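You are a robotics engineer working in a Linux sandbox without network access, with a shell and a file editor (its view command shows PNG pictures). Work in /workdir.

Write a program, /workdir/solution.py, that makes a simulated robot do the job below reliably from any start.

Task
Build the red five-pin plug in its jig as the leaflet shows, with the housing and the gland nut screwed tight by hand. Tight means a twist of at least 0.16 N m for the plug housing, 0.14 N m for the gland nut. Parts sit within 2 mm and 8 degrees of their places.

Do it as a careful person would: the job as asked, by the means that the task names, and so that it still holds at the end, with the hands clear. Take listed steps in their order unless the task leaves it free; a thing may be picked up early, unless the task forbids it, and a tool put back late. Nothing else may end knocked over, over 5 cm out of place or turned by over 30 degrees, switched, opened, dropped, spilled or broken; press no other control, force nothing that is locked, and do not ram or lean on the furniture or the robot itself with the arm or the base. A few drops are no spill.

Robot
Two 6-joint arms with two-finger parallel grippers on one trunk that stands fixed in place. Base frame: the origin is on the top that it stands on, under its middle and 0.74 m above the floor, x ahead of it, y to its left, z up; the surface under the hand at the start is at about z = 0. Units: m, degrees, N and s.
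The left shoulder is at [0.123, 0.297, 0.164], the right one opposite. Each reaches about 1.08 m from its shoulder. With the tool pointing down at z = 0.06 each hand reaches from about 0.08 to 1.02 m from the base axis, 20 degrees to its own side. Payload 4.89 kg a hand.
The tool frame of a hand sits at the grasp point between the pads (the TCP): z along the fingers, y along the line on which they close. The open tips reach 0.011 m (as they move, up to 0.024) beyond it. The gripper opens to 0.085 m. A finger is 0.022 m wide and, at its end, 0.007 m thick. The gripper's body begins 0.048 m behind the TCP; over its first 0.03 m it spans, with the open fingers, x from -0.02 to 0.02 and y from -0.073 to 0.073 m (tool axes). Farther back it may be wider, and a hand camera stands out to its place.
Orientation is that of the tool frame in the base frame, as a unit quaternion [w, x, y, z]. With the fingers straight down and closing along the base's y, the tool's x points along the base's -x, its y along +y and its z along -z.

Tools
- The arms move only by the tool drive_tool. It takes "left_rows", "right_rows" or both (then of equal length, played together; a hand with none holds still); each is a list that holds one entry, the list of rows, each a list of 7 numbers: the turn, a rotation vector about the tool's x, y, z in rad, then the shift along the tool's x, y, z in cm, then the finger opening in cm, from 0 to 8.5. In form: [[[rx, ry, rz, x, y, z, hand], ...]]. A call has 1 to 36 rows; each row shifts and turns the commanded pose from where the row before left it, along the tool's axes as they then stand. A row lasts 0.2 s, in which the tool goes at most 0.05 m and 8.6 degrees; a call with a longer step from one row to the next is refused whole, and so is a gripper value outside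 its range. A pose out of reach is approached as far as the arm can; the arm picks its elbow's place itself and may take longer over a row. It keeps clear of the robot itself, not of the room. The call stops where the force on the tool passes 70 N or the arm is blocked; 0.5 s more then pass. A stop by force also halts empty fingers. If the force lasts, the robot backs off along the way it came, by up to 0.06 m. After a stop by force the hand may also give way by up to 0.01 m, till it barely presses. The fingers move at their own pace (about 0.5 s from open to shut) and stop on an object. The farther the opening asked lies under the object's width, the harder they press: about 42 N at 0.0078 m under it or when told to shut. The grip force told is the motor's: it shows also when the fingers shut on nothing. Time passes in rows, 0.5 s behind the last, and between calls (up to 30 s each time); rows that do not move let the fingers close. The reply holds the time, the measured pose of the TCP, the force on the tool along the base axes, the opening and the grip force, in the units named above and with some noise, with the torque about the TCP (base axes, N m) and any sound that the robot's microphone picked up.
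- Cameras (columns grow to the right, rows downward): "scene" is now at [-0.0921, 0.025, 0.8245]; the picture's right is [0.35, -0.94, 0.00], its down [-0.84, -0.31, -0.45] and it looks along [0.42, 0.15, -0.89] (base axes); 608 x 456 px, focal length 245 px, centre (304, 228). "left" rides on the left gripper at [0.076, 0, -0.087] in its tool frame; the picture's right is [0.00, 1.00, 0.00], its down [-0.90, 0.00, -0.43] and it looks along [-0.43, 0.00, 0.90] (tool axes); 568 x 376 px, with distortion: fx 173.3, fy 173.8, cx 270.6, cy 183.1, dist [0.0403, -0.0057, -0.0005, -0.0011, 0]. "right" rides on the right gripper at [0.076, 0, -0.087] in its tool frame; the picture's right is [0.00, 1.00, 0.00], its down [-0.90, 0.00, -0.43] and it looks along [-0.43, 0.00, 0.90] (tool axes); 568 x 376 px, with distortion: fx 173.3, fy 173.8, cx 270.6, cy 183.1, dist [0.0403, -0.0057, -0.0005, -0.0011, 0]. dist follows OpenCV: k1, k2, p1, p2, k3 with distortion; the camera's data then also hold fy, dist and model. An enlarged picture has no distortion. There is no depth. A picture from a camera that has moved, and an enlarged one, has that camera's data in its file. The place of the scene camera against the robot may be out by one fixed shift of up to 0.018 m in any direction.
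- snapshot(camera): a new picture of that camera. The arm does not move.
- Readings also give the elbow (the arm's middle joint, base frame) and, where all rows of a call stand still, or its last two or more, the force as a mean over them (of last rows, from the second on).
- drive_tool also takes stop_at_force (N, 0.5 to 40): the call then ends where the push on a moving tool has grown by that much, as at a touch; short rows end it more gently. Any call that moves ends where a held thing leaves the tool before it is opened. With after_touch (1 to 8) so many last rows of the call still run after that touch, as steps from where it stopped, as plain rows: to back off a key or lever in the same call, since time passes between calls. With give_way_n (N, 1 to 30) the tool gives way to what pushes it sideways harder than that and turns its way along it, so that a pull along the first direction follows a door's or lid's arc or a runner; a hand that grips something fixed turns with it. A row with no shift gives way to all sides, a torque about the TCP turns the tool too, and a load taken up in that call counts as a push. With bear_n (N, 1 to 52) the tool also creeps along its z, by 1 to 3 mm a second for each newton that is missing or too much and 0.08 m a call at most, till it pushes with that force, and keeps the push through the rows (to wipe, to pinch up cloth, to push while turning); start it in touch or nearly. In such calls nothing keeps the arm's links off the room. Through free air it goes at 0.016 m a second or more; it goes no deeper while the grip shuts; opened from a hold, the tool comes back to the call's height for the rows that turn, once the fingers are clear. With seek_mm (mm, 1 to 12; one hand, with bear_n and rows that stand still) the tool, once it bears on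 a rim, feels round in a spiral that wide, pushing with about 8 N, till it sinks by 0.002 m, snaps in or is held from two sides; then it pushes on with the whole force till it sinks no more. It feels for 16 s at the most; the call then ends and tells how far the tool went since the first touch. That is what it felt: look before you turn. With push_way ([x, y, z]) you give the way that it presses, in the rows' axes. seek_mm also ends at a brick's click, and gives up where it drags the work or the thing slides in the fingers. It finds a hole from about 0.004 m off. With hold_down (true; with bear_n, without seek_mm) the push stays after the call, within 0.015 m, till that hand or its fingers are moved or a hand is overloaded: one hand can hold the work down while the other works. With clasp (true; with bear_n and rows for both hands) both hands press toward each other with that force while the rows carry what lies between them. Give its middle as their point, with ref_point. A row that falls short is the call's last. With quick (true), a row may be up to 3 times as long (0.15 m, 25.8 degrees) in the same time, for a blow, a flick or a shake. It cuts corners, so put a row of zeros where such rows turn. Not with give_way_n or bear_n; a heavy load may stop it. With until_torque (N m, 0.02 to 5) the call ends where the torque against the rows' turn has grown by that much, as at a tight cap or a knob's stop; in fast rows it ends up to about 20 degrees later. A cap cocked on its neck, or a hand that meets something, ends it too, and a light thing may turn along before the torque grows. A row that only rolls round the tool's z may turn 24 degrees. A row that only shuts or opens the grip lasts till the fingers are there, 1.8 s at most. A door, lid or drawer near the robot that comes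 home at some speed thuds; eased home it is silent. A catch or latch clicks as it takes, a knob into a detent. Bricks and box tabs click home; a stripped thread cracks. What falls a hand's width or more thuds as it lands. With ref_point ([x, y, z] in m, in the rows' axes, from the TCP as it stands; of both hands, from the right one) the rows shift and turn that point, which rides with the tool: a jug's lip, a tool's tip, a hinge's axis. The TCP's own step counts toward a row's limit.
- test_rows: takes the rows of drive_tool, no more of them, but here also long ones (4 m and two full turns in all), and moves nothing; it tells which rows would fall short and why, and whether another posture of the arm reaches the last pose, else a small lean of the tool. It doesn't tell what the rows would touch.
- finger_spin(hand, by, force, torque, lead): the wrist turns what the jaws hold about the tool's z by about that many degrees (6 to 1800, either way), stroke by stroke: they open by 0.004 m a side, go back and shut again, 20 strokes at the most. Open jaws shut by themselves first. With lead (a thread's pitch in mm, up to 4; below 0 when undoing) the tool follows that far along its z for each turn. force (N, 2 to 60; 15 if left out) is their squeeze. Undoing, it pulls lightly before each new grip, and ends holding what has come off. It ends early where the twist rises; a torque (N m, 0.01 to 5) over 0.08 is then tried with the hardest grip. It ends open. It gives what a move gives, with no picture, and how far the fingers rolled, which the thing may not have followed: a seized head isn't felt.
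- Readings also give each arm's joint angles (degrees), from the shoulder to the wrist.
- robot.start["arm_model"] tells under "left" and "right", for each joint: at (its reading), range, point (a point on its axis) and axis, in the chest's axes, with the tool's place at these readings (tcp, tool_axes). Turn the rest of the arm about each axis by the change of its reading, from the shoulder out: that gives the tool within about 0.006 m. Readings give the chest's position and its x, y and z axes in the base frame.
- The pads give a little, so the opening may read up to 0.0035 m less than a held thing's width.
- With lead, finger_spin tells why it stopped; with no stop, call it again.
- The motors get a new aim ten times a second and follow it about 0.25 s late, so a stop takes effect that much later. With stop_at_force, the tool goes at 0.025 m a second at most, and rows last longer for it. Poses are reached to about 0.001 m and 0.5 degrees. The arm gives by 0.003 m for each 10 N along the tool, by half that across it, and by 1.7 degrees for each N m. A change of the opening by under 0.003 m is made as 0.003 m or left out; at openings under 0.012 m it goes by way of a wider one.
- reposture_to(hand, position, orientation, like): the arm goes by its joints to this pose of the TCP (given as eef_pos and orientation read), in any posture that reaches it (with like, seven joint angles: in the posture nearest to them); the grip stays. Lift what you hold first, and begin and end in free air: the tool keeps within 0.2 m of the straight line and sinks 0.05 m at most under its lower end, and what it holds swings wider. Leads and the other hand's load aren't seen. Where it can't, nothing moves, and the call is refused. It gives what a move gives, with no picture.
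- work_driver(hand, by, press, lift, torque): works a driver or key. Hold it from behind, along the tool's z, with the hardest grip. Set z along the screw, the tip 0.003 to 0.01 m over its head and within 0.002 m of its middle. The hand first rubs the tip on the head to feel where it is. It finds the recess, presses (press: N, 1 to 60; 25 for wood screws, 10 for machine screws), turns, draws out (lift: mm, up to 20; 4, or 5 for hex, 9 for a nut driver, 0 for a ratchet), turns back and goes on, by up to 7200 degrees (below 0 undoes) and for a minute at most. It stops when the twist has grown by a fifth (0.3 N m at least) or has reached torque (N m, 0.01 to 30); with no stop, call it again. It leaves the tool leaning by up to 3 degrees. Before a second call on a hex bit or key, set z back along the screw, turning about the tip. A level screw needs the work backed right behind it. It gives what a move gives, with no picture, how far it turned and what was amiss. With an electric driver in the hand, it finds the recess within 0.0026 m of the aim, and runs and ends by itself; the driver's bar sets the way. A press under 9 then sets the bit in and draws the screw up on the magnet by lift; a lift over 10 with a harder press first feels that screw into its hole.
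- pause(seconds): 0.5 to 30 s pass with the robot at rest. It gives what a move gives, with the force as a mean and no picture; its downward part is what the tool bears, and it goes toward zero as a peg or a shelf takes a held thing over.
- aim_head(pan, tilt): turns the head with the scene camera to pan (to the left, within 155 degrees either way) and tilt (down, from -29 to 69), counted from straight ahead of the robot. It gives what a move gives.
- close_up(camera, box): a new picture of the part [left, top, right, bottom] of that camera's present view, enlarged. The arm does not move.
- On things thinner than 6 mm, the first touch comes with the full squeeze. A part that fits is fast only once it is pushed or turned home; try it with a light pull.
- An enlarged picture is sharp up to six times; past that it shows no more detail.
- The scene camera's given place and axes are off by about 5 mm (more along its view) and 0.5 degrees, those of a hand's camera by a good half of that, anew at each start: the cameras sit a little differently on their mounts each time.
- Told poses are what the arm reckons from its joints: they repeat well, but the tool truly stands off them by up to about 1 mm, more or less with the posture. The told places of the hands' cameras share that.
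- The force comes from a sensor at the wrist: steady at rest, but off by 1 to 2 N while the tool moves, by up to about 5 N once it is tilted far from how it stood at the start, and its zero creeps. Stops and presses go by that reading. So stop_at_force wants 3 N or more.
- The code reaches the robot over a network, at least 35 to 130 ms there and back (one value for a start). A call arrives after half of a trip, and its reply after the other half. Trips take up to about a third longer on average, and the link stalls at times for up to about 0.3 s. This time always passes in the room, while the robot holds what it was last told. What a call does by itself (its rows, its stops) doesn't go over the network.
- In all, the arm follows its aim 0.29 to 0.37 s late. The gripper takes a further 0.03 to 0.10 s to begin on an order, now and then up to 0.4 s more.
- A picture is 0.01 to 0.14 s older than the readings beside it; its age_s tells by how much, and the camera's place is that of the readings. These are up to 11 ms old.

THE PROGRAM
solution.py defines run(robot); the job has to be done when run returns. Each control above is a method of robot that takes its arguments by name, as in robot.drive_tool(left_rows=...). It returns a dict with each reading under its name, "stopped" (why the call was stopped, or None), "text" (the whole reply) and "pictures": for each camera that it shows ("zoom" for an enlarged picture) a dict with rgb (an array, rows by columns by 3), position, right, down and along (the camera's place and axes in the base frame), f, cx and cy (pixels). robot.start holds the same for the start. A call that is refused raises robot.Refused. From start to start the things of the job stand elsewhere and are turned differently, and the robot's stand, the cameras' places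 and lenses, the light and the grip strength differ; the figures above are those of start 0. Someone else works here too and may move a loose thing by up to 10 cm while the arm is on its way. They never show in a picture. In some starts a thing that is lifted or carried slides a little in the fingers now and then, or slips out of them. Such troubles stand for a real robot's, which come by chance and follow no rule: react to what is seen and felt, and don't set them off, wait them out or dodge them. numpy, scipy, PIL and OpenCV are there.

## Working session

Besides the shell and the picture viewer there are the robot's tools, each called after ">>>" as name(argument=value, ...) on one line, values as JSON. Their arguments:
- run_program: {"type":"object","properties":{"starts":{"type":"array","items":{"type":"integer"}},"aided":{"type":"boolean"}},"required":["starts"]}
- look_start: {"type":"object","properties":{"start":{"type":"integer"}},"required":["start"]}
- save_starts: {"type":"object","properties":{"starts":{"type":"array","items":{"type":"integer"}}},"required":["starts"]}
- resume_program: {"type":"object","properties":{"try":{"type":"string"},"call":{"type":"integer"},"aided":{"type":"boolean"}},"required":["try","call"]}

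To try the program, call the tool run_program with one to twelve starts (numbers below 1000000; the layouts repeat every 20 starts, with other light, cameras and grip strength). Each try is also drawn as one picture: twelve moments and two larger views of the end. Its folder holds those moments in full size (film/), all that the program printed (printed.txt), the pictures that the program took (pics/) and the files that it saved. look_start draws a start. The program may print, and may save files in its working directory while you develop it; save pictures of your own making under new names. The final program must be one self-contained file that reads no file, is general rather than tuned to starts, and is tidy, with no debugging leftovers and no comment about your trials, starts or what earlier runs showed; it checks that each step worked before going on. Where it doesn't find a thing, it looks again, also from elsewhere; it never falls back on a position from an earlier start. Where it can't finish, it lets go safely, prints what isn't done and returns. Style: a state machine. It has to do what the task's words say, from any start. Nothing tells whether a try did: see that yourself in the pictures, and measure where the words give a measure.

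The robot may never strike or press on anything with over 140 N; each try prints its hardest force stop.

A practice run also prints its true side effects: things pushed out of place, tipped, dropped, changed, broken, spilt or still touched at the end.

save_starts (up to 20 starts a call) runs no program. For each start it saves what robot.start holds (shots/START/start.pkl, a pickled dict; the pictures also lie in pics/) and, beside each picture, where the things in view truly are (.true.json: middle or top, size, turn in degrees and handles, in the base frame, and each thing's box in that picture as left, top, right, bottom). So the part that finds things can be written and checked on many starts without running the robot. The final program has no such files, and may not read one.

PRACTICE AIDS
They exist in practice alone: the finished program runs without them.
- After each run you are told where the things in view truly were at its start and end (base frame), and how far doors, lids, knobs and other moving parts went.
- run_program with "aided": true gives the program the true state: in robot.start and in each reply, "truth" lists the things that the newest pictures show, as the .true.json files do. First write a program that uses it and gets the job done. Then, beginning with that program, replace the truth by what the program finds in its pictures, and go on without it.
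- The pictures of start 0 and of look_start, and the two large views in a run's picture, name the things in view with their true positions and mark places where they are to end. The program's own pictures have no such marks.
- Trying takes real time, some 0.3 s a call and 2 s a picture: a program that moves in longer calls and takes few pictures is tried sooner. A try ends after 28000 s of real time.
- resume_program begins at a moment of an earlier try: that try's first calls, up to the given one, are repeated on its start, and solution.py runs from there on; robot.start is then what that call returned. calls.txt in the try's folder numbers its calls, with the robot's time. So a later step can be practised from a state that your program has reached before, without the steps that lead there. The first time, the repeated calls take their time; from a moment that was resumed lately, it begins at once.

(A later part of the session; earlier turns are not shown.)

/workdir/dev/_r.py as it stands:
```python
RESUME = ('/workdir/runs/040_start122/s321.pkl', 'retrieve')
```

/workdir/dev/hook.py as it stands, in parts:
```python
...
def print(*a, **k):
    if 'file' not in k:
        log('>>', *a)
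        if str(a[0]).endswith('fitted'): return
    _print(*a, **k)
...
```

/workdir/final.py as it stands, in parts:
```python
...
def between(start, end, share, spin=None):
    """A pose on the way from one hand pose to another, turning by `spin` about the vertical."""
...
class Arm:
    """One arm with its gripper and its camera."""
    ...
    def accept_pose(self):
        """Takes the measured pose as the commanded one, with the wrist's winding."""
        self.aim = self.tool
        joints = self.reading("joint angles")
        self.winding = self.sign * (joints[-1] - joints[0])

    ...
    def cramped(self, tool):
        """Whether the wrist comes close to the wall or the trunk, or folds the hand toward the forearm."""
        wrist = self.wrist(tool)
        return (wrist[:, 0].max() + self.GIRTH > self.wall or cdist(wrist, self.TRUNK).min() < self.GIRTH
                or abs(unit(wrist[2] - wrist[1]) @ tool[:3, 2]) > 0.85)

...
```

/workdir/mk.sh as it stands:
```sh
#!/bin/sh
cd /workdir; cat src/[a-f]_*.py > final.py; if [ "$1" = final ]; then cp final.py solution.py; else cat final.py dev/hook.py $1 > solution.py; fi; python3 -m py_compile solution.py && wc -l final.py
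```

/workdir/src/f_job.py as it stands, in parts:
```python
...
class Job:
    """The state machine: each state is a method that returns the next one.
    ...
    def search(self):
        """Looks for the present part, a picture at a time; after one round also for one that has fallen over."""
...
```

View /workdir/runs/053_start220/film.png

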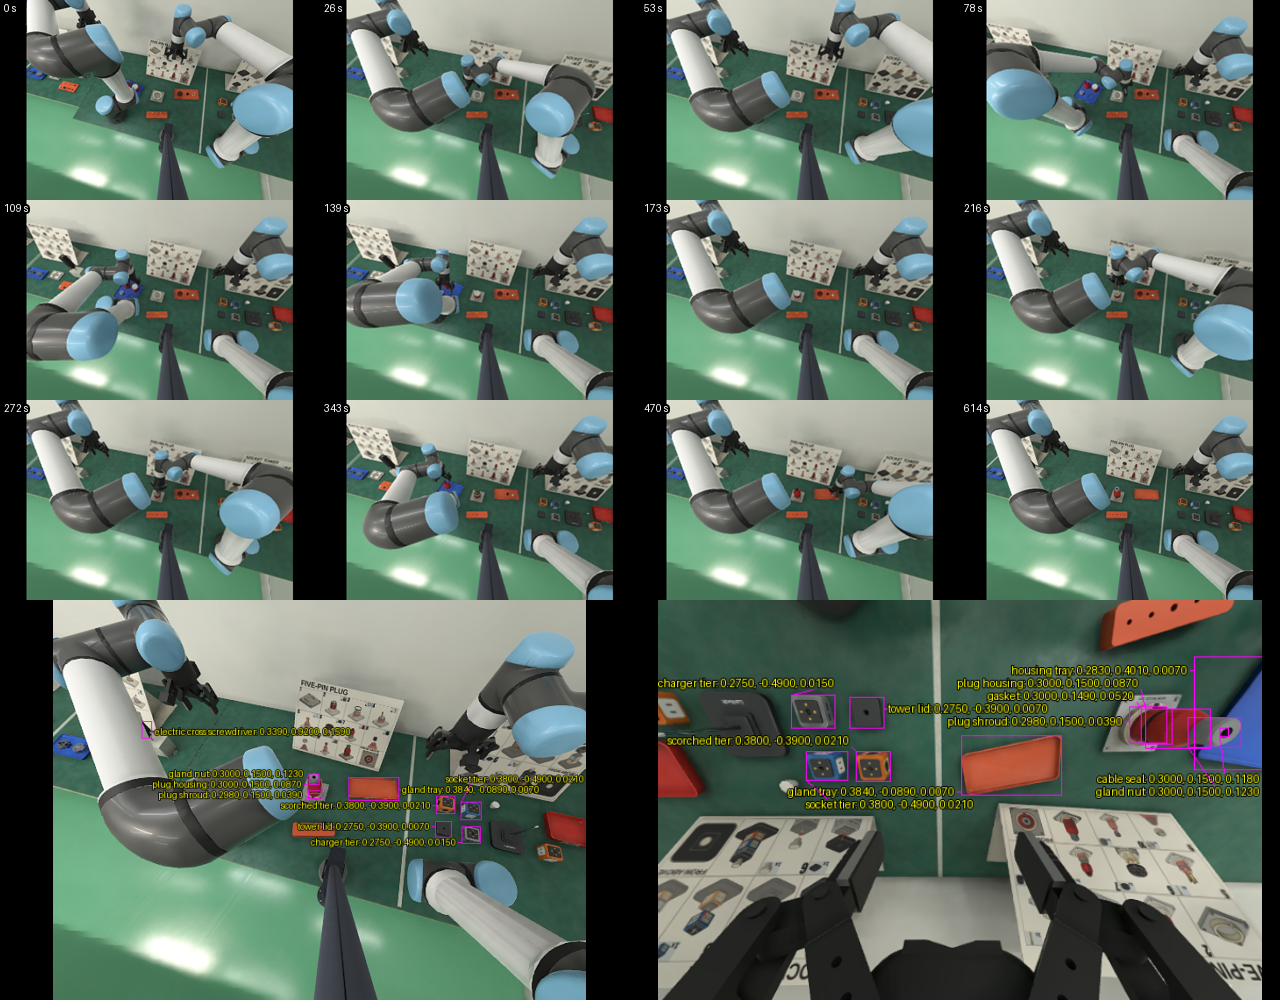

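```bash
cd /workdir && python3 - <<'EOF'
import glob,cv2,numpy as np
rows=[]
for s in (212,217,219,220):
    P=sorted(glob.glob(f'runs/053_start{s}/pics/*_zoom.png'))
    ims=[cv2.resize(cv2.imread(P[k]),(250,166)) for k in (-16,-13,-10,-7,-4,-1)]
    cv2.putText(ims[0],str(s),(4,14),0,.5,(0,255,255),1); rows.append(np.hstack(ims))
cv2.imwrite('v.png',np.vstack(rows))
EOF
grep -h "finger\|#.*finge" runs/047_start14[0-3]/log.txt | cut -c1-260 | head -12
```

```text
   #275 470s finge l [299.9 150.7  93. ] gap 69.4 F [-0.3, 0.4, -0.2] Tz -0.02 the twist at the wrist rose to the torque asked for ['fingers rolled: 726.0', 'strokes: 7']
   #329 638s finge l [300.  150.4 141.7] gap 54.1 F [-0.5, 0.5, 0.1] Tz -0.02  ['fingers rolled: 1080.0', 'strokes: 7']
   #330 659s finge l [300.4 150.6 141.9] gap 54.1 F [-0.8, 0.3, -0.3] Tz -0.01 the twist at the wrist rose to the torque asked for ['fingers rolled: 5.0', 'strokes: 2']
   #224 426s finge l [300.2  -0.7  94.1] gap 70.1 F [-0.1, 0.3, 0.4] Tz 0.01 the twist at the wrist rose to the torque asked for ['fingers rolled: 690.0', 'strokes: 6']
   #276 596s finge l [300.6  -0.8 140.2] gap 53.6 F [0.4, 1.1, -0.5] Tz 0.0 the twist at the wrist rose to the torque asked for ['fingers rolled: 1050.0', 'strokes: 8']
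>> gasket: slipped out of the fingers
   #233 461s finge l [300.2  -0.8  94.7] gap 70.5 F [-0.5, -1.0, 0.0] Tz 0.0 the twist at the wrist rose to the torque asked for ['fingers rolled: 691.0', 'strokes: 6']
   #298 640s finge l [300.6  -0.  142.4] gap 54.8 F [-0.5, -0.7, 0.2] Tz 0.0 the twist at the wrist rose to the torque asked for ['fingers rolled: 1051.0', 'strokes: 8']
   #255 426s finge l [199.9  99.8  94.6] gap 70.5 F [-0.2, 0.6, 1.0] Tz -0.03 the twist at the wrist rose to the torque asked for ['fingers rolled: 682.0', 'strokes: 6']
   #331 623s finge l [199.8 100.  141. ] gap 54.0 F [0.4, 0.7, 1.5] Tz -0.05 the twist at the wrist rose to the torque asked for ['fingers rolled: 1036.0', 'strokes: 8']
```

View /workdir/v.png

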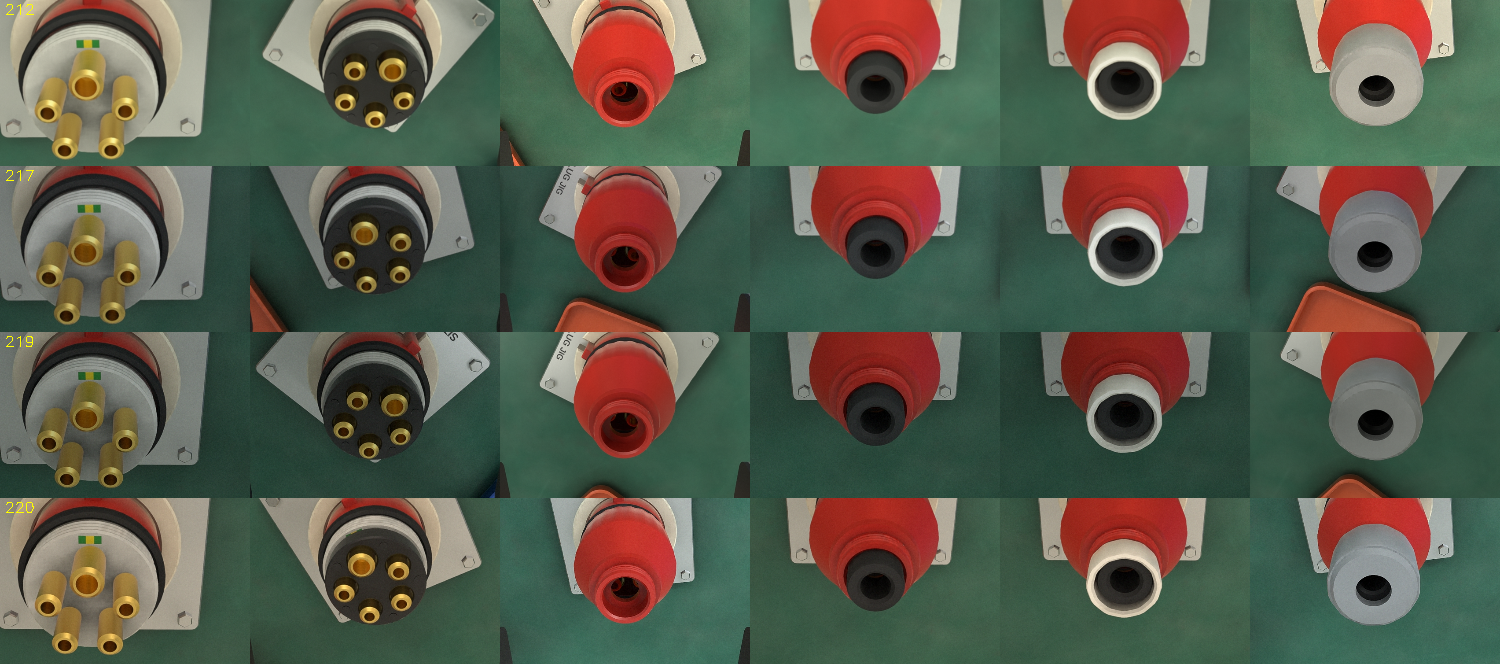

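>>> run_program(starts=[224,225,226,227,228,229,230,231,5035,7117,20340,90452])

```text
start 224: the program ran to its end; ended at 978 s after 828 calls; force stops 0; side effects: none; picture: runs/054_start224/film.png
truly, at the start (base frame, m): plug shroud middle [0.286, 0.244, 0.031], turned -120.0 degrees; pin retainer middle [0.285, -0.085, 0.01], turned -122.0 degrees; gasket middle [0.214, 0.286, 0.007], turned -120.0 degrees; cable seal middle [0.25, -0.14, 0.013], turned -122.0 degrees; clamp ring middle [0.223, -0.184, 0.01], turned -122.0 degrees; plug housing middle [0.327, 0.318, 0.036], turned -120.0 degrees; gland nut middle [0.258, 0.362, 0.017], turned -120.0 degrees; five-pin plug leaflet middle [0.532, 0.161, 0.133], turned -93.0 degrees; housing tray middle [0.272, 0.302, 0.007], turned -120.0 degrees; gland tray middle [0.256, -0.132, 0.007], turned -122.0 degrees; scorched tier middle [0.33, -0.44, 0.021], turned -90.0 degrees
truly, at the end (base frame, m): plug shroud middle [0.248, 0.1, 0.039], turned -90.0 degrees; pin retainer middle [0.285, -0.085, 0.01], turned -122.0 degrees; gasket middle [0.25, 0.1, 0.052], turned -123.0 degrees; cable seal middle [0.25, -0.14, 0.013], turned -122.0 degrees; clamp ring middle [0.223, -0.184, 0.01], turned -122.0 degrees; thick earth pin middle [0.054, -0.07, 0.022], turned -78.0 degrees; thin pin middle [0.096, 0.014, 0.038], turned -90.0 degrees; thin pin middle [0.096, -0.016, 0.038], turned -90.0 degrees; thin pin middle [0.096, -0.076, 0.038], turned -90.0 degrees; thin pin middle [0.096, -0.106, 0.038], turned -90.0 degrees; plug housing middle [0.327, 0.318, 0.036], turned -120.0 degrees; gland nut middle [0.258, 0.362, 0.017], turned -120.0 degrees; pin holder middle [0.096,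 -0.046, 0.014], turned -90.0 degrees; housing tray middle [0.272, 0.302, 0.007], turned -120.0 degrees; electric cross screwdriver middle [0.289, 0.87, 0.159], turned -90.0 degrees; gland tray middle [0.256, -0.132, 0.007], turned -122.0 degrees
shroud: fitted
gasket: fitted
earth pin: slipped out of the fingers
Stopped: too many tries to retrieve it. Not done: earth pin, thin pin, thin pin, thin pin, thin pin, retainer, housing, cable seal, clamp ring, gland nut.

start 225: the program ran to its end; ended at 650 s after 295 calls; force stops 0; side effects: none; picture: runs/054_start225/film.png
truly, at the start (base frame, m): plug shroud middle [0.332, 0.246, 0.031], turned -113.0 degrees; pin retainer middle [0.323, -0.095, 0.01], turned -73.0 degrees; gasket middle [0.256, 0.279, 0.007], turned -113.0 degrees; cable seal middle [0.342, -0.157, 0.013], turned -73.0 degrees; clamp ring middle [0.358, -0.207, 0.01], turned -73.0 degrees; plug housing middle [0.364, 0.324, 0.036], turned -113.0 degrees; gland nut middle [0.29, 0.359, 0.017], turned -113.0 degrees; five-pin plug leaflet middle [0.573, 0.142, 0.133], turned -91.0 degrees; gland tray middle [0.339, -0.148, 0.007], turned -73.0 degrees; housing tray middle [0.311, 0.301, 0.007], turned -113.0 degrees; scorched tier middle [0.38, -0.44, 0.021], turned -90.0 degrees
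truly, at the end (base frame, m): plug shroud middle [0.298, 0.1, 0.039], turned -91.0 degrees; gasket middle [0.301, 0.099, 0.052], turned -111.0 degrees; cable seal middle [0.3, 0.099, 0.118], turned -51.0 degrees; plug housing middle [0.3, 0.1, 0.087], turned -113.0 degrees; gland nut middle [0.3, 0.1, 0.123], turned -112.0 degrees; scorched tier middle [0.38, -0.44, 0.021], turned -90.0 degrees; gland tray middle [0.339, -0.148, 0.007], turned -73.0 degrees; tower lid middle [0.275, -0.44, 0.007], turned -90.0 degrees; housing tray middle [0.311, 0.301, 0.007], turned -113.0 degrees; socket tier middle [0.38, -0.54, 0.021], turned -90.0 degrees; charger tier middle [0.275, -0.54, 0.015], turned -90.0 degrees; electric cross screwdriver middle [0.339, 0.87, 0.159], turned -90.0 degrees; way bar (green end pushed in: it drives in; red: o middle [0.334, 0.87, 0.108], slid to 0.005 (shut -0.005, open 0.005)
truly, parts that move: way bar (green end pushed in: it drives in; red: o slides from -5 (shut) to 5 (open) mm: 5 at the start, 5 to 5 on the way, 5 at the end
shroud: fitted
gasket: fitted
earth pin: fitted
thin pin: fitted
thin pin: fitted
thin pin: fitted
thin pin: fitted
retainer: fitted
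housing: fitted
cable seal: fitted
clamp ring: fitted
gland nut: fitted
The plug is built.

start 226: the program ran to its end; ended at 643 s after 303 calls; force stops 0; side effects: none; picture: runs/054_start226/film.png
truly, at the start (base frame, m): plug shroud middle [0.3, 0.163, 0.031], turned -93.0 degrees; pin retainer middle [0.385, -0.144, 0.01], turned -91.0 degrees; gasket middle [0.218, 0.168, 0.007], turned -93.0 degrees; cable seal middle [0.384, -0.209, 0.013], turned -91.0 degrees; clamp ring middle [0.384, -0.261, 0.01], turned -91.0 degrees; plug housing middle [0.304, 0.247, 0.036], turned -93.0 degrees; gland nut middle [0.222, 0.255, 0.017], turned -93.0 degrees; five-pin plug leaflet middle [0.593, -0.034, 0.133], turned -94.0 degrees; scorched tier middle [0.38, -0.54, 0.021], turned -90.0 degrees; tower leaflet middle [0.614, -0.78, 0.133], turned -90.0 degrees; socket tier middle [0.38, -0.64, 0.021], turned -90.0 degrees; charger tier middle [0.275, -0.64, 0.015], turned -90.0 degrees; gland tray middle [0.384, -0.199, 0.007], turned -91.0 degrees; housing tray middle [0.262, 0.208, 0.007], turned -93.0 degrees; tower foot middle [0.305, -0.78, 0.07], turned -90.0 degrees
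truly, at the end (base frame, m): plug shroud middle [0.298, 0.0, 0.039], turned -89.0 degrees; pin retainer middle [0.3, 0.0, 0.071], turned -89.0 degrees; gasket middle [0.3, 0.0, 0.052], turned -93.0 degrees; cable seal middle [0.299, 0.0, 0.118], turned -90.0 degrees; clamp ring middle [0.299, 0.0, 0.124], turned -91.0 degrees; plug housing middle [0.3, 0.0, 0.087], turned -92.0 degrees; gland nut middle [0.3, 0.0, 0.123], turned -94.0 degrees; scorched tier middle [0.38, -0.54, 0.021], turned -90.0 degrees; tower lid middle [0.275, -0.54, 0.007], turned -90.0 degrees; gland tray middle [0.384, -0.199, 0.007], turned -91.0 degrees; housing tray middle [0.262, 0.208, 0.007], turned -93.0 degrees; pin holder middle [0.213, -0.187, 0.014], turned -108.0 degrees; socket tier middle [0.38, -0.64, 0.021], turned -90.0 degrees; charger tier middle [0.275, -0.64, 0.015], turned -90.0 degrees; electric cross screwdriver middle [0.339, 0.77, 0.159], turned -90.0 degrees; way bar (green end pushed in: it drives in; red: o middle [0.334, 0.77, 0.108], slid to 0.005 (shut -0.005, open 0.005)
truly, parts that move: way bar (green end pushed in: it drives in; red: o slides from -5 (shut) to 5 (open) mm: 5 at the start, 5 to 5 on the way, 5 at the end
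shroud: fitted
gasket: fitted
earth pin: fitted
thin pin: fitted
thin pin: fitted
thin pin: fitted
thin pin: fitted
retainer: fitted
housing: fitted
cable seal: fitted
clamp ring: fitted
gland nut: fitted
The plug is built.

start 227: the program ran to its end; ended at 594 s after 279 calls; force stops 0; side effects: none; picture: runs/054_start227/film.png
truly, at the start (base frame, m): plug shroud middle [0.278, 0.161, 0.031], turned -75.0 degrees; pin retainer middle [0.369, -0.129, 0.01], turned -92.0 degrees; gasket middle [0.198, 0.14, 0.007], turned -75.0 degrees; cable seal middle [0.367, -0.194, 0.013], turned -92.0 degrees; clamp ring middle [0.365, -0.246, 0.01], turned -92.0 degrees; thick earth pin middle [0.168, -0.147, 0.038], turned -76.0 degrees; thin pin middle [0.183, -0.205, 0.038], turned -76.0 degrees; plug housing middle [0.255, 0.243, 0.036], turned -75.0 degrees; gland nut middle [0.175, 0.224, 0.017], turned -75.0 degrees; five-pin plug leaflet middle [0.572, 0.051, 0.133], turned -94.0 degrees; scorched tier middle [0.38, -0.54, 0.021], turned -90.0 degrees; gland tray middle [0.367, -0.184, 0.007], turned -92.0 degrees; socket tier middle [0.38, -0.64, 0.021], turned -90.0 degrees; housing tray middle [0.227, 0.192, 0.007], turned -75.0 degrees; tower leaflet middle [0.614, -0.78, 0.133], turned -90.0 degrees
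truly, at the end (base frame, m): plug shroud middle [0.298, 0.0, 0.039], turned -89.0 degrees; pin retainer middle [0.3, 0.0, 0.071], turned -89.0 degrees; gasket middle [0.3, 0.0, 0.052], turned -75.0 degrees; cable seal middle [0.299, 0.0, 0.118], turned -103.0 degrees; clamp ring middle [0.299, 0.0, 0.124], turned -88.0 degrees; plug housing middle [0.3, 0.0, 0.087], turned -73.0 degrees; gland nut middle [0.3, 0.0, 0.123], turned -73.0 degrees; scorched tier middle [0.38, -0.54, 0.021], turned -90.0 degrees; tower lid middle [0.275, -0.54, 0.007], turned -90.0 degrees; gland tray middle [0.367, -0.184, 0.007], turned -92.0 degrees; housing tray middle [0.227, 0.192, 0.007], turned -75.0 degrees; socket tier middle [0.38, -0.64, 0.021], turned -90.0 degrees; charger tier middle [0.275, -0.64, 0.015], turned -90.0 degrees; electric cross screwdriver middle [0.339, 0.77, 0.159], turned -90.0 degrees; pin holder middle [0.168, -0.147, 0.014], turned -76.0 degrees; way bar (green end pushed in: it drives in; red: o middle [0.334, 0.77, 0.108], slid to 0.005 (shut -0.005, open 0.005)
truly, parts that move: way bar (green end pushed in: it drives in; red: o slides from -5 (shut) to 5 (open) mm: 5 at the start, 5 to 5 on the way, 5 at the end
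shroud: fitted
gasket: fitted
earth pin: fitted
thin pin: fitted
thin pin: fitted
thin pin: fitted
thin pin: fitted
retainer: fitted
housing: fitted
cable seal: fitted
clamp ring: fitted
gland nut: fitted
The plug is built.

start 228: the program ran to its end; ended at 595 s after 280 calls; force stops 0; side effects: none; picture: runs/054_start228/film.png
truly, at the start (base frame, m): plug shroud middle [0.331, 0.216, 0.031], turned -62.0 degrees; pin retainer middle [0.282, -0.194, 0.01], turned -74.0 degrees; gasket middle [0.257, 0.178, 0.007], turned -62.0 degrees; cable seal middle [0.301, -0.256, 0.013], turned -74.0 degrees; clamp ring middle [0.315, -0.306, 0.01], turned -74.0 degrees; plug housing middle [0.29, 0.291, 0.036], turned -62.0 degrees; gland nut middle [0.216, 0.255, 0.017], turned -62.0 degrees; five-pin plug leaflet middle [0.602, 0.079, 0.133], turned -92.0 degrees; housing tray middle [0.274, 0.235, 0.007], turned -62.0 degrees; tower leaflet middle [0.614, -0.78, 0.133], turned -90.0 degrees
truly, at the end (base frame, m): plug shroud middle [0.298, 0.0, 0.039], turned -91.0 degrees; pin retainer middle [0.3, 0.0, 0.071], turned -91.0 degrees; gasket middle [0.3, -0.001, 0.052], turned -64.0 degrees; cable seal middle [0.3, 0.0, 0.118], turned -82.0 degrees; clamp ring middle [0.3, 0.0, 0.124], turned -59.0 degrees; plug housing middle [0.3, 0.0, 0.087], turned -59.0 degrees; gland nut middle [0.3, 0.0, 0.123], turned -63.0 degrees; scorched tier middle [0.38, -0.54, 0.021], turned -90.0 degrees; gland tray middle [0.298, -0.247, 0.007], turned -74.0 degrees; housing tray middle [0.274, 0.235, 0.007], turned -62.0 degrees; tower lid middle [0.275, -0.54, 0.007], turned -90.0 degrees; socket tier middle [0.38, -0.64, 0.021], turned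 -90.0 degrees; charger tier middle [0.275, -0.64, 0.015], turned -90.0 degrees; electric cross screwdriver middle [0.339, 0.77, 0.159], turned -90.0 degrees; way bar (green end pushed in: it drives in; red: o middle [0.334, 0.77, 0.108], slid to 0.005 (shut -0.005, open 0.005)
truly, parts that move: way bar (green end pushed in: it drives in; red: o slides from -5 (shut) to 5 (open) mm: 5 at the start, 5 to 5 on the way, 5 at the end
shroud: fitted
gasket: fitted
earth pin: fitted
thin pin: fitted
thin pin: fitted
thin pin: fitted
thin pin: fitted
retainer: fitted
housing: fitted
cable seal: fitted
clamp ring: fitted
gland nut: fitted
The plug is built.

start 229: the program ran to its end; ended at 624 s after 266 calls; force stops 0; side effects: none; picture: runs/054_start229/film.png
truly, at the start (base frame, m): plug shroud middle [0.318, 0.169, 0.031], turned -117.0 degrees; pin retainer middle [0.338, -0.13, 0.01], turned -78.0 degrees; gasket middle [0.245, 0.208, 0.007], turned -117.0 degrees; cable seal middle [0.351, -0.194, 0.013], turned -78.0 degrees; clamp ring middle [0.362, -0.245, 0.01], turned -78.0 degrees; plug housing middle [0.357, 0.245, 0.036], turned -117.0 degrees; gland nut middle [0.285, 0.286, 0.017], turned -117.0 degrees; five-pin plug leaflet middle [0.59, 0.021, 0.133], turned -83.0 degrees; tower leaflet middle [0.614, -0.78, 0.133], turned -90.0 degrees; housing tray middle [0.302, 0.226, 0.007], turned -117.0 degrees
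truly, at the end (base frame, m): plug shroud middle [0.298, 0.0, 0.039], turned -89.0 degrees; pin retainer middle [0.3, 0.0, 0.071], turned -89.0 degrees; gasket middle [0.3, 0.0, 0.052], turned -116.0 degrees; cable seal middle [0.3, 0.0, 0.118], turned -106.0 degrees; clamp ring middle [0.3, -0.001, 0.124], turned -77.0 degrees; plug housing middle [0.3, 0.0, 0.087], turned -116.0 degrees; gland nut middle [0.3, 0.0, 0.123], turned -117.0 degrees; scorched tier middle [0.38, -0.54, 0.021], turned -90.0 degrees; housing tray middle [0.302, 0.226, 0.007], turned -117.0 degrees; tower lid middle [0.275, -0.54, 0.007], turned -90.0 degrees; gland tray middle [0.349, -0.184, 0.007], turned -78.0 degrees; pin holder middle [0.213, -0.196, 0.014], turned -84.0 degrees; socket tier middle [0.38, -0.64, 0.021], turned -90.0 degrees; charger tier middle [0.275, -0.64, 0.015], turned -90.0 degrees; electric cross screwdriver middle [0.339, 0.77, 0.159], turned -90.0 degrees
shroud: fitted
gasket: fitted
earth pin: fitted
thin pin: fitted
thin pin: fitted
thin pin: fitted
thin pin: fitted
retainer: fitted
housing: fitted
cable seal: fitted
clamp ring: fitted
gland nut: fitted
The plug is built.

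start 230: the program ran to its end; ended at 625 s after 285 calls; force stops 0; side effects: none; picture: runs/054_start230/film.png
truly, at the start (base frame, m): plug shroud middle [0.282, 0.185, 0.031], turned -108.0 degrees; pin retainer middle [0.391, -0.164, 0.01], turned -99.0 degrees; gasket middle [0.204, 0.212, 0.007], turned -108.0 degrees; cable seal middle [0.382, -0.228, 0.013], turned -99.0 degrees; clamp ring middle [0.374, -0.28, 0.01], turned -99.0 degrees; thick earth pin middle [0.203, -0.177, 0.038], turned -111.0 degrees; plug housing middle [0.308, 0.266, 0.036], turned -108.0 degrees; gland nut middle [0.231, 0.295, 0.017], turned -108.0 degrees; five-pin plug leaflet middle [0.574, 0.076, 0.133], turned -93.0 degrees; scorched tier middle [0.38, -0.54, 0.021], turned -90.0 degrees; gland tray middle [0.383, -0.218, 0.007], turned -99.0 degrees; socket tier middle [0.38, -0.64, 0.021], turned -90.0 degrees; tower lid middle [0.275, -0.54, 0.007], turned -90.0 degrees
truly, at the end (base frame, m): plug shroud middle [0.298, 0.0, 0.039], turned -89.0 degrees; pin retainer middle [0.3, -0.001, 0.071], turned -89.0 degrees; gasket middle [0.3, 0.0, 0.052], turned -105.0 degrees; cable seal middle [0.301, 0.0, 0.118], turned -106.0 degrees; clamp ring middle [0.3, 0.0, 0.124], turned -98.0 degrees; plug housing middle [0.3, 0.0, 0.087], turned -107.0 degrees; gland nut middle [0.3, 0.0, 0.123], turned -107.0 degrees; scorched tier middle [0.38, -0.54, 0.021], turned -90.0 degrees; tower lid middle [0.275, -0.54, 0.007], turned -90.0 degrees; housing tray middle [0.257, 0.239, 0.007], turned -108.0 degrees; gland tray middle [0.383, -0.218, 0.007], turned -99.0 degrees; pin holder middle [0.203, -0.177, 0.014], turned -111.0 degrees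; socket tier middle [0.38, -0.64, 0.021], turned -90.0 degrees; charger tier middle [0.275, -0.64, 0.015], turned -90.0 degrees; electric cross screwdriver middle [0.339, 0.77, 0.159], turned -90.0 degrees; way bar (green end pushed in: it drives in; red: o middle [0.334, 0.77, 0.108], slid to 0.005 (shut -0.005, open 0.005)
truly, parts that move: way bar (green end pushed in: it drives in; red: o slides from -5 (shut) to 5 (open) mm: 5 at the start, 5 to 5 on the way, 5 at the end
shroud: fitted
gasket: fitted
earth pin: fitted
thin pin: fitted
thin pin: fitted
thin pin: fitted
thin pin: fitted
retainer: fitted
housing: fitted
cable seal: fitted
clamp ring: fitted
gland nut: fitted
The plug is built.

start 231: the program ran to its end; ended at 602 s after 290 calls; force stops 0; side effects: none; picture: runs/054_start231/film.png
truly, at the start (base frame, m): plug shroud middle [0.245, 0.161, 0.031], turned -67.0 degrees; pin retainer middle [0.322, -0.137, 0.01], turned -96.0 degrees; gasket middle [0.169, 0.129, 0.007], turned -67.0 degrees; cable seal middle [0.315, -0.202, 0.013], turned -96.0 degrees; clamp ring middle [0.31, -0.254, 0.01], turned -96.0 degrees; plug housing middle [0.211, 0.239, 0.036], turned -67.0 degrees; gland nut middle [0.134, 0.209, 0.017], turned -67.0 degrees; five-pin plug leaflet middle [0.54, 0.049, 0.133], turned -99.0 degrees; tower leaflet middle [0.564, -0.78, 0.133], turned -90.0 degrees
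truly, at the end (base frame, m): plug shroud middle [0.247, 0.0, 0.039], turned -89.0 degrees; pin retainer middle [0.249, 0.0, 0.071], turned -88.0 degrees; gasket middle [0.25, -0.001, 0.052], turned -65.0 degrees; cable seal middle [0.25, -0.001, 0.118], turned -97.0 degrees; clamp ring middle [0.25, 0.0, 0.124], turned -97.0 degrees; plug housing middle [0.25, 0.0, 0.087], turned -66.0 degrees; gland nut middle [0.25, 0.0, 0.123], turned -66.0 degrees; scorched tier middle [0.33, -0.54, 0.021], turned -90.0 degrees; gland tray middle [0.316, -0.192, 0.007], turned -96.0 degrees; tower lid middle [0.225, -0.54, 0.007], turned -90.0 degrees; socket tier middle [0.33, -0.64, 0.021], turned -90.0 degrees; housing tray middle [0.191, 0.184, 0.007], turned -67.0 degrees; charger tier middle [0.225, -0.64, 0.015], turned -90.0 degrees; electric cross screwdriver middle [0.289, 0.77, 0.159], turned -90.0 degrees
shroud: fitted
gasket: fitted
earth pin: fitted
thin pin: fitted
thin pin: fitted
thin pin: fitted
thin pin: fitted
retainer: fitted
housing: fitted
cable seal: fitted
clamp ring: fitted
gland nut: fitted
The plug is built.

start 5035: the program ran to its end; ended at 673 s after 339 calls; force stops 0; side effects: none; picture: runs/054_start5035/film.png
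truly, at the start (base frame, m): plug shroud middle [0.203, 0.131, 0.031], turned -99.0 degrees; pin retainer middle [0.269, -0.214, 0.01], turned -95.0 degrees; gasket middle [0.122, 0.146, 0.007], turned -99.0 degrees; cable seal middle [0.263, -0.278, 0.013], turned -95.0 degrees; clamp ring middle [0.259, -0.33, 0.01], turned -95.0 degrees; plug housing middle [0.216, 0.215, 0.036], turned -99.0 degrees; gland nut middle [0.136, 0.232, 0.017], turned -99.0 degrees; five-pin plug leaflet middle [0.463, 0.055, 0.133], turned -94.0 degrees; scorched tier middle [0.28, -0.59, 0.021], turned -90.0 degrees; socket tier middle [0.28, -0.69, 0.021], turned -90.0 degrees; gland tray middle [0.264, -0.269, 0.007], turned -95.0 degrees; tower leaflet middle [0.514, -0.83, 0.133], turned -90.0 degrees
truly, at the end (base frame, m): plug shroud middle [0.198, -0.05, 0.039], turned -92.0 degrees; pin retainer middle [0.2, -0.051, 0.071], turned -92.0 degrees; gasket middle [0.2, -0.051, 0.052], turned -101.0 degrees; cable seal middle [0.2, -0.05, 0.118], turned -97.0 degrees; clamp ring middle [0.2, -0.05, 0.124], turned -94.0 degrees; plug housing middle [0.2, -0.05, 0.087], turned -102.0 degrees; gland nut middle [0.2, -0.05, 0.123], turned -54.0 degrees; scorched tier middle [0.28, -0.59, 0.021], turned -90.0 degrees; gland tray middle [0.264, -0.269, 0.007], turned -95.0 degrees; five-pin plug leaflet middle [0.463, 0.055, 0.133], turned -94.0 degrees; tower lid middle [0.175, -0.59, 0.007], turned -90.0 degrees; housing tray middle [0.17, 0.18, 0.007], turned -99.0 degrees; socket tier middle [0.28, -0.69, 0.021], turned -90.0 degrees; pin holder middle [0.133, -0.234, 0.014], turned -76.0 degrees; electric cross screwdriver middle [0.239, 0.72, 0.159], turned -90.0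 degrees; charger tier middle [0.175, -0.69, 0.015], turned -90.0 degrees
shroud: fitted
gasket: fitted
earth pin: fitted
thin pin: fitted
thin pin: fitted
thin pin: fitted
thin pin: fitted
retainer: fitted
housing: fitted
cable seal: fitted
clamp ring: fitted
gland nut: fitted
The plug is built.

start 7117: the program ran to its end; ended at 681 s after 302 calls; force stops 0; side effects: none; picture: runs/054_start7117/film.png
truly, at the start (base frame, m): plug shroud middle [0.249, 0.146, 0.031], turned -86.0 degrees; pin retainer middle [0.255, -0.148, 0.01], turned -85.0 degrees; gasket middle [0.167, 0.141, 0.007], turned -86.0 degrees; cable seal middle [0.26, -0.213, 0.013], turned -85.0 degrees; clamp ring middle [0.264, -0.265, 0.01], turned -85.0 degrees; thick earth pin middle [0.098, -0.122, 0.038], turned -73.0 degrees; plug housing middle [0.242, 0.231, 0.036], turned -86.0 degrees; gland nut middle [0.16, 0.228, 0.017], turned -86.0 degrees; five-pin plug leaflet middle [0.454, 0.052, 0.133], turned -89.0 degrees; tower leaflet middle [0.514, -0.78, 0.133], turned -90.0 degrees; scorched tier middle [0.28, -0.54, 0.021], turned -90.0 degrees; socket tier middle [0.28, -0.64, 0.021], turned -90.0 degrees; gland tray middle [0.259, -0.203, 0.007], turned -85.0 degrees; housing tray middle [0.205, 0.186, 0.007], turned -86.0 degrees
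truly, at the end (base frame, m): plug shroud middle [0.197, 0.0, 0.039], turned -89.0 degrees; pin retainer middle [0.199, 0.0, 0.071], turned -89.0 degrees; gasket middle [0.199, -0.001, 0.052], turned -84.0 degrees; cable seal middle [0.2, 0.0, 0.118], turned -101.0 degrees; clamp ring middle [0.2, 0.0, 0.124], turned -80.0 degrees; plug housing middle [0.2, 0.0, 0.087], turned -85.0 degrees; gland nut middle [0.2, 0.0, 0.123], turned -81.0 degrees; scorched tier middle [0.28, -0.54, 0.021], turned -90.0 degrees; gland tray middle [0.259, -0.203, 0.007], turned -85.0 degrees; tower lid middle [0.175, -0.54, 0.007], turned -90.0 degrees; housing tray middle [0.205, 0.186, 0.007], turned -86.0 degrees; socket tier middle [0.28, -0.64, 0.021], turned -90.0 degrees; five-pin plug leaflet middle [0.454, 0.052, 0.133], turned -89.0 degrees; electric cross screwdriver middle [0.239, 0.77, 0.159], turned -90.0 degrees; charger tier middle [0.175, -0.64, 0.015], turned -90.0 degrees
shroud: fitted
gasket: fitted
earth pin: fitted
thin pin: fitted
thin pin: fitted
thin pin: fitted
thin pin: fitted
retainer: fitted
housing: fitted
cable seal: fitted
clamp ring: fitted
gland nut: fitted
The plug is built.

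start 20340: the program ran to its end; ended at 729 s after 357 calls; force stops 0; side effects: none; picture: runs/054_start20340/film.png
truly, at the start (base frame, m): plug shroud middle [0.316, 0.352, 0.031], turned -99.0 degrees; pin retainer middle [0.373, -0.035, 0.01], turned -78.0 degrees; gasket middle [0.234, 0.367, 0.007], turned -99.0 degrees; cable seal middle [0.386, -0.099, 0.013], turned -78.0 degrees; clamp ring middle [0.397, -0.15, 0.01], turned -78.0 degrees; plug housing middle [0.329, 0.436, 0.036], turned -99.0 degrees; gland nut middle [0.248, 0.453, 0.017], turned -99.0 degrees; electric cross screwdriver middle [0.339, 0.92, 0.159], turned -90.0 degrees; way bar (green end pushed in: it drives in; red: o middle [0.334, 0.92, 0.108], slid to 0.005 (shut -0.005, open 0.005); five-pin plug leaflet middle [0.588, 0.102, 0.133], turned -94.0 degrees; electric cross screwdriver shaft middle [0.34, 0.92, 0.055], turned to 0.0 degrees (shut 0.0, open 360.0); gland tray middle [0.384, -0.089, 0.007], turned -78.0 degrees; divider middle [0.212, 0.896, 0.012], turned -90.0 degrees; core screw middle [0.168, 0.886, 0.015], turned -90.0 degrees; core screw middle [0.168, 0.918, 0.015], turned -90.0 degrees; contact fork middle [0.212, 0.95, 0.012], turned -90.0 degrees
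truly, at the end (base frame, m): plug shroud middle [0.298, 0.15, 0.039], turned -89.0 degrees; gasket middle [0.299, 0.15, 0.052], turned -98.0 degrees; cable seal middle [0.3, 0.15, 0.118], turned -75.0 degrees; plug housing middle [0.3, 0.15, 0.087], turned -99.0 degrees; gland nut middle [0.3, 0.15, 0.123], turned -100.0 degrees; scorched tier middle [0.38, -0.39, 0.021], turned -90.0 degrees; housing tray middle [0.283, 0.401, 0.007], turned -99.0 degrees; gland tray middle [0.384, -0.089, 0.007], turned -78.0 degrees; tower lid middle [0.275, -0.39, 0.007], turned -90.0 degrees; socket tier middle [0.38, -0.49, 0.021], turned -90.0 degrees; charger tier middle [0.275, -0.49, 0.015], turned -90.0 degrees; electric cross screwdriver middle [0.339, 0.92, 0.159], turned -90.0 degrees; way bar (green end pushed in: it drives in; red: o middle [0.334, 0.92, 0.108], slid to 0.005 (shut -0.005, open 0.005)
truly, parts that move: way bar (green end pushed in: it drives in; red: o slides from -5 (shut) to 5 (open) mm: 5 at the start, 5 to 5 on the way, 5 at the end; electric cross screwdriver shaft turns from 0 (shut) to 360 (open) degrees: 0 at the start, 0 to 0 on the way, 0 at the end
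shroud: fitted
gasket: fitted
earth pin: fitted
thin pin: fitted
thin pin: fitted
thin pin: fitted
thin pin: fitted
retainer: fitted
housing: fitted
cable seal: fitted
clamp ring: fitted
gland nut: fitted
The plug is built.

start 90452: the program ran to its end; ended at 676 s after 304 calls; force stops 0; side effects: none; picture: runs/054_start90452/film.png
truly, at the start (base frame, m): plug shroud middle [0.336, 0.337, 0.031], turned -104.0 degrees; pin retainer middle [0.321, -0.042, 0.01], turned -94.0 degrees; gasket middle [0.256, 0.358, 0.007], turned -104.0 degrees; cable seal middle [0.316, -0.107, 0.013], turned -94.0 degrees; clamp ring middle [0.313, -0.159, 0.01], turned -94.0 degrees; plug housing middle [0.356, 0.42, 0.036], turned -104.0 degrees; five-pin plug leaflet middle [0.534, 0.034, 0.133], turned -94.0 degrees; gland tray middle [0.317, -0.097, 0.007], turned -94.0 degrees; housing tray middle [0.307, 0.389, 0.007], turned -104.0 degrees
truly, at the end (base frame, m): plug shroud middle [0.248, 0.15, 0.039], turned -89.0 degrees; gasket middle [0.25, 0.151, 0.052], turned -108.0 degrees; cable seal middle [0.25, 0.15, 0.118], turned -95.0 degrees; plug housing middle [0.25, 0.15, 0.087], turned -102.0 degrees; gland nut middle [0.25, 0.15, 0.123], turned -102.0 degrees; scorched tier middle [0.33, -0.39, 0.021], turned -90.0 degrees; gland tray middle [0.317, -0.097, 0.007], turned -94.0 degrees; housing tray middle [0.307, 0.389, 0.007], turned -104.0 degrees; tower lid middle [0.225, -0.39, 0.007], turned -90.0 degrees; pin holder middle [0.201, -0.051, 0.014], turned -92.0 degrees; socket tier middle [0.33, -0.49, 0.021], turned -90.0 degrees; five-pin plug leaflet middle [0.534, 0.034, 0.133], turned -94.0 degrees; charger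 tier middle [0.225, -0.49, 0.015], turned -90.0 degrees
shroud: fitted
gasket: fitted
earth pin: fitted
thin pin: fitted
thin pin: fitted
thin pin: fitted
thin pin: fitted
retainer: fitted
housing: fitted
cable seal: fitted
clamp ring: fitted
gland nut: fitted
The plug is built.
```

```bash
cd /workdir; python3 - <<'EOF'
import glob,cv2,numpy as np,re
P=sorted(glob.glob('runs/054_start224/pics/*_zoom.png'),key=lambda p:int(re.search(r'/(\d+)_',p).group(1)))
print([int(re.search(r'/(\d+)_',p).group(1)) for p in P])
ims=[]
for p in P[24:36]:
    im=cv2.resize(cv2.imread(p),(340,226)); cv2.putText(im,p.split('/')[-1][:-9],(4,14),0,.5,(0,255,255),1); ims.append(im)
cv2.imwrite('v.png',np.vstack([np.hstack(ims[i:i+4]) for i in (0,4,8)]))
EOF
awk '{print $1,$2,$4}' runs/054_start224/calls.txt | sed -n 100,260p | awk '{if($3!=l){if(l)printf "%s x%d; ",s,n; s=$0; n=0}; l=$3; n++}' | cut -c1-1500
```

```text
[54, 54, 54, 54, 54, 54, 54, 54, 54, 54, 54, 54, 54, 54, 54, 54, 54, 54, 54, 54, 54, 54, 54, 54, 54, 54, 54, 54, 54, 54, 54, 54, 54, 54, 54, 54, 54, 54, 54, 54, 54, 54, 54, 54, 54, 54, 54, 54, 54, 54, 54, 54, 54, 54, 54, 54, 54, 54, 54]
100 164.1 close_up x1; 101 165.8 drive_tool x7; 108 173.3 close_up x1; 109 181.0 drive_tool x1; 110 181.4 test_rows x1; 111 185.8 drive_tool x1; 112 185.9 close_up x1; 113 189.3 drive_tool x5; 118 195.6 test_rows x1; 119 197.1 drive_tool x1; 120 197.2 test_rows x1; 121 200.4 drive_tool x1; 122 200.5 close_up x1; 123 207.5 test_rows x1; 124 209.9 drive_tool x1; 125 210.0 close_up x1; 126 220.5 test_rows x1; 127 223.8 drive_tool x1; 128 223.9 close_up x1; 129 224.1 test_rows x1; 130 227.0 drive_tool x1; 131 227.1 close_up x1; 132 227.3 test_rows x1; 133 230.4 drive_tool x1; 134 230.5 close_up x1; 135 260.6 test_rows x9; 144 266.3 drive_tool x1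; 145 266.5 test_rows x1; 146 267.6 drive_tool x1; 147 267.7 test_rows x1; 148 268.9 drive_tool x1; 149 269.0 test_rows x1; 150 270.1 drive_tool x1; 151 270.3 test_rows x1; 152 271.4 drive_tool x1; 153 271.6 test_rows x1; 154 272.7 drive_tool x1; 155 272.8 test_rows x1; 156 273.9 drive_tool x1; 157 274.1 test_rows x4; 161 275.8 drive_tool x1; 162 275.9 test_rows x2; 164 277.2 drive_tool x1; 165 277.3 test_rows x2; 167 278.6 drive_tool x1; 168 278.7 test_rows x1; 169 279.8 drive_tool x1; 170 280.0 test_rows x2; 172 281.5 drive_tool x1; 173 281.6 test_rows x1; 174 282.7 drive_tool x1; 175 282.9 test_rows x3; 178 284.2 drive_tool x1; 179 284.4 test_rows x1; 180 285.5 drive_tool x1; 181 285.7 test_rows x1; 182 286.8 drive_tool x1; 183 286.9 test_rows x2; 185 288.1 drive_tool x1; 186 288.3 test_rows x3; 189 289.7 drive_tool x1; 190 289.8 test_r
```

View /workdir/v.png

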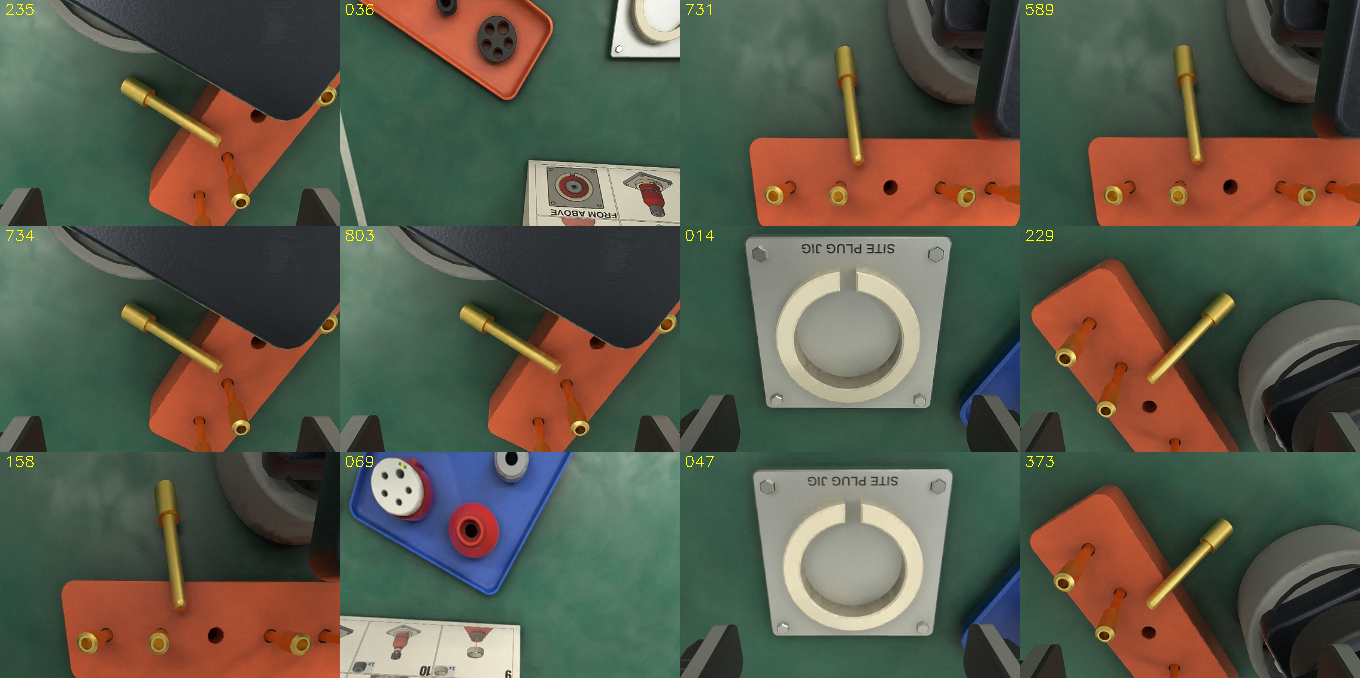

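```bash
cd /workdir && cat dev/why.py; cat > dev/once.py <<'EOF'
G['why'] = True
_cnt = Job.count
def _cnt2(self, what, most): return _cnt(self, what, 2 if what == 'retrieve it' else most)
Job.count = _cnt2
_ns2 = Job.next_step
def _stop2(self, p):
    n = _ns2(self, p); return n if len(self.fitted) < 3 else None
Job.next_step = _stop2
EOF
./mk.sh dev/once.py
```

```text
G['why'] = 1
1716 final.py
```

>>> run_program(starts=[224])

```text
start 224: the program ran to its end; ended at 212 s after 125 calls; force stops 0; side effects: none; picture: runs/055_start224/film.png
truly, at the start (base frame, m): plug shroud middle [0.286, 0.244, 0.031], turned -120.0 degrees; pin retainer middle [0.285, -0.085, 0.01], turned -122.0 degrees; gasket middle [0.214, 0.286, 0.007], turned -120.0 degrees; cable seal middle [0.25, -0.14, 0.013], turned -122.0 degrees; clamp ring middle [0.223, -0.184, 0.01], turned -122.0 degrees; plug housing middle [0.327, 0.318, 0.036], turned -120.0 degrees; gland nut middle [0.258, 0.362, 0.017], turned -120.0 degrees; five-pin plug leaflet middle [0.532, 0.161, 0.133], turned -93.0 degrees; housing tray middle [0.272, 0.302, 0.007], turned -120.0 degrees; gland tray middle [0.256, -0.132, 0.007], turned -122.0 degrees; scorched tier middle [0.33, -0.44, 0.021], turned -90.0 degrees
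truly, at the end (base frame, m): plug shroud middle [0.248, 0.1, 0.039], turned -90.0 degrees; pin retainer middle [0.285, -0.085, 0.01], turned -122.0 degrees; gasket middle [0.25, 0.101, 0.052], turned -124.0 degrees; cable seal middle [0.25, -0.14, 0.013], turned -122.0 degrees; clamp ring middle [0.223, -0.184, 0.01], turned -122.0 degrees; thick earth pin middle [0.237, 0.1, 0.05], turned -45.0 degrees; thin pin middle [0.096, 0.014, 0.038], turned -90.0 degrees; thin pin middle [0.096, -0.016, 0.038], turned -90.0 degrees; thin pin middle [0.096, -0.076, 0.038], turned -90.0 degrees; thin pin middle [0.096, -0.106, 0.038], turned -90.0 degrees; plug housing middle [0.327, 0.318, 0.036], turned -120.0 degrees; gland nut middle [0.258, 0.362, 0.017], turned -120.0 degrees; pin holder middle [0.096, -0.046, 0.014], turned -90.0 degrees; housing tray middle [0.272, 0.302, 0.007], turned -120.0 degrees; gland tray middle [0.256, -0.132, 0.007], turned -122.0 degrees; five-pin plug leaflet middle [0.532, 0.161, 0.133], turned -93.0 degrees
real 280 s, pictures 26
```

```bash
cd /workdir && cat r.sh; grep -n "^CARRY\|^PICK\|^LINE" runs/055_start224/log.txt | tail -4; sed -n 108,121p runs/054_start224/calls.txt
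```

```text
#!/bin/sh
# r.sh RUN CALL [state] [extra.py]: build for resume
cd /workdir; st=None; [ -n "$3" ] && [ "$3" != - ] && st="'$3'"
printf "RESUME = ('/workdir/runs/$1/s%03d.pkl', $st)\n" $2 > dev/_r.py; ./mk.sh "dev/_r.py $4"
161:LINE_UP [gasket] #99 real 215 cpu 56
197:PICK [earth pin] #112 real 247 cpu 61
203:CARRY [earth pin] #115 real 254 cpu 61
206:LINE_UP [earth pin] #117 real 260 cpu 62
108 173.3 s close_up
109 181.0 s drive_tool
110 181.4 s test_rows
111 185.8 s drive_tool
112 185.9 s close_up
113 189.3 s drive_tool
114 190.6 s drive_tool
115 191.9 s drive_tool
116 194.4 s drive_tool
117 195.5 s drive_tool
118 195.6 s test_rows
119 197.1 s drive_tool
120 197.2 s test_rows
121 200.4 s drive_tool
```

```bash
cd /workdir && cat > dev/fresh.py <<'EOF'
_restore0 = restore
def restore(robot, path):
    job, name = _restore0(robot, path)
    for arm in job.arms: arm.reply = robot.start; arm.accept_pose()
    G['n'] = 119
    return job, name
_cr = Arm.can_reach
def _cr2(self, targets):
    r = _cr(self, targets)
    if not r and G.get('why'):
        legs = list(zip([self.aim, *targets], targets))
        bad = [i for i, leg in enumerate(legs) if any(self.cramped(between(*leg, s)) for s in (.25, .5, .75, 1))]
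        log('      NO', self.side, len(targets), 'cramped legs', bad, hd(targets[-1]))
    return r
Arm.can_reach = _cr2
EOF
./r.sh 055_start224 115 lost "dev/once.py dev/fresh.py"
```

```text
1716 final.py
```

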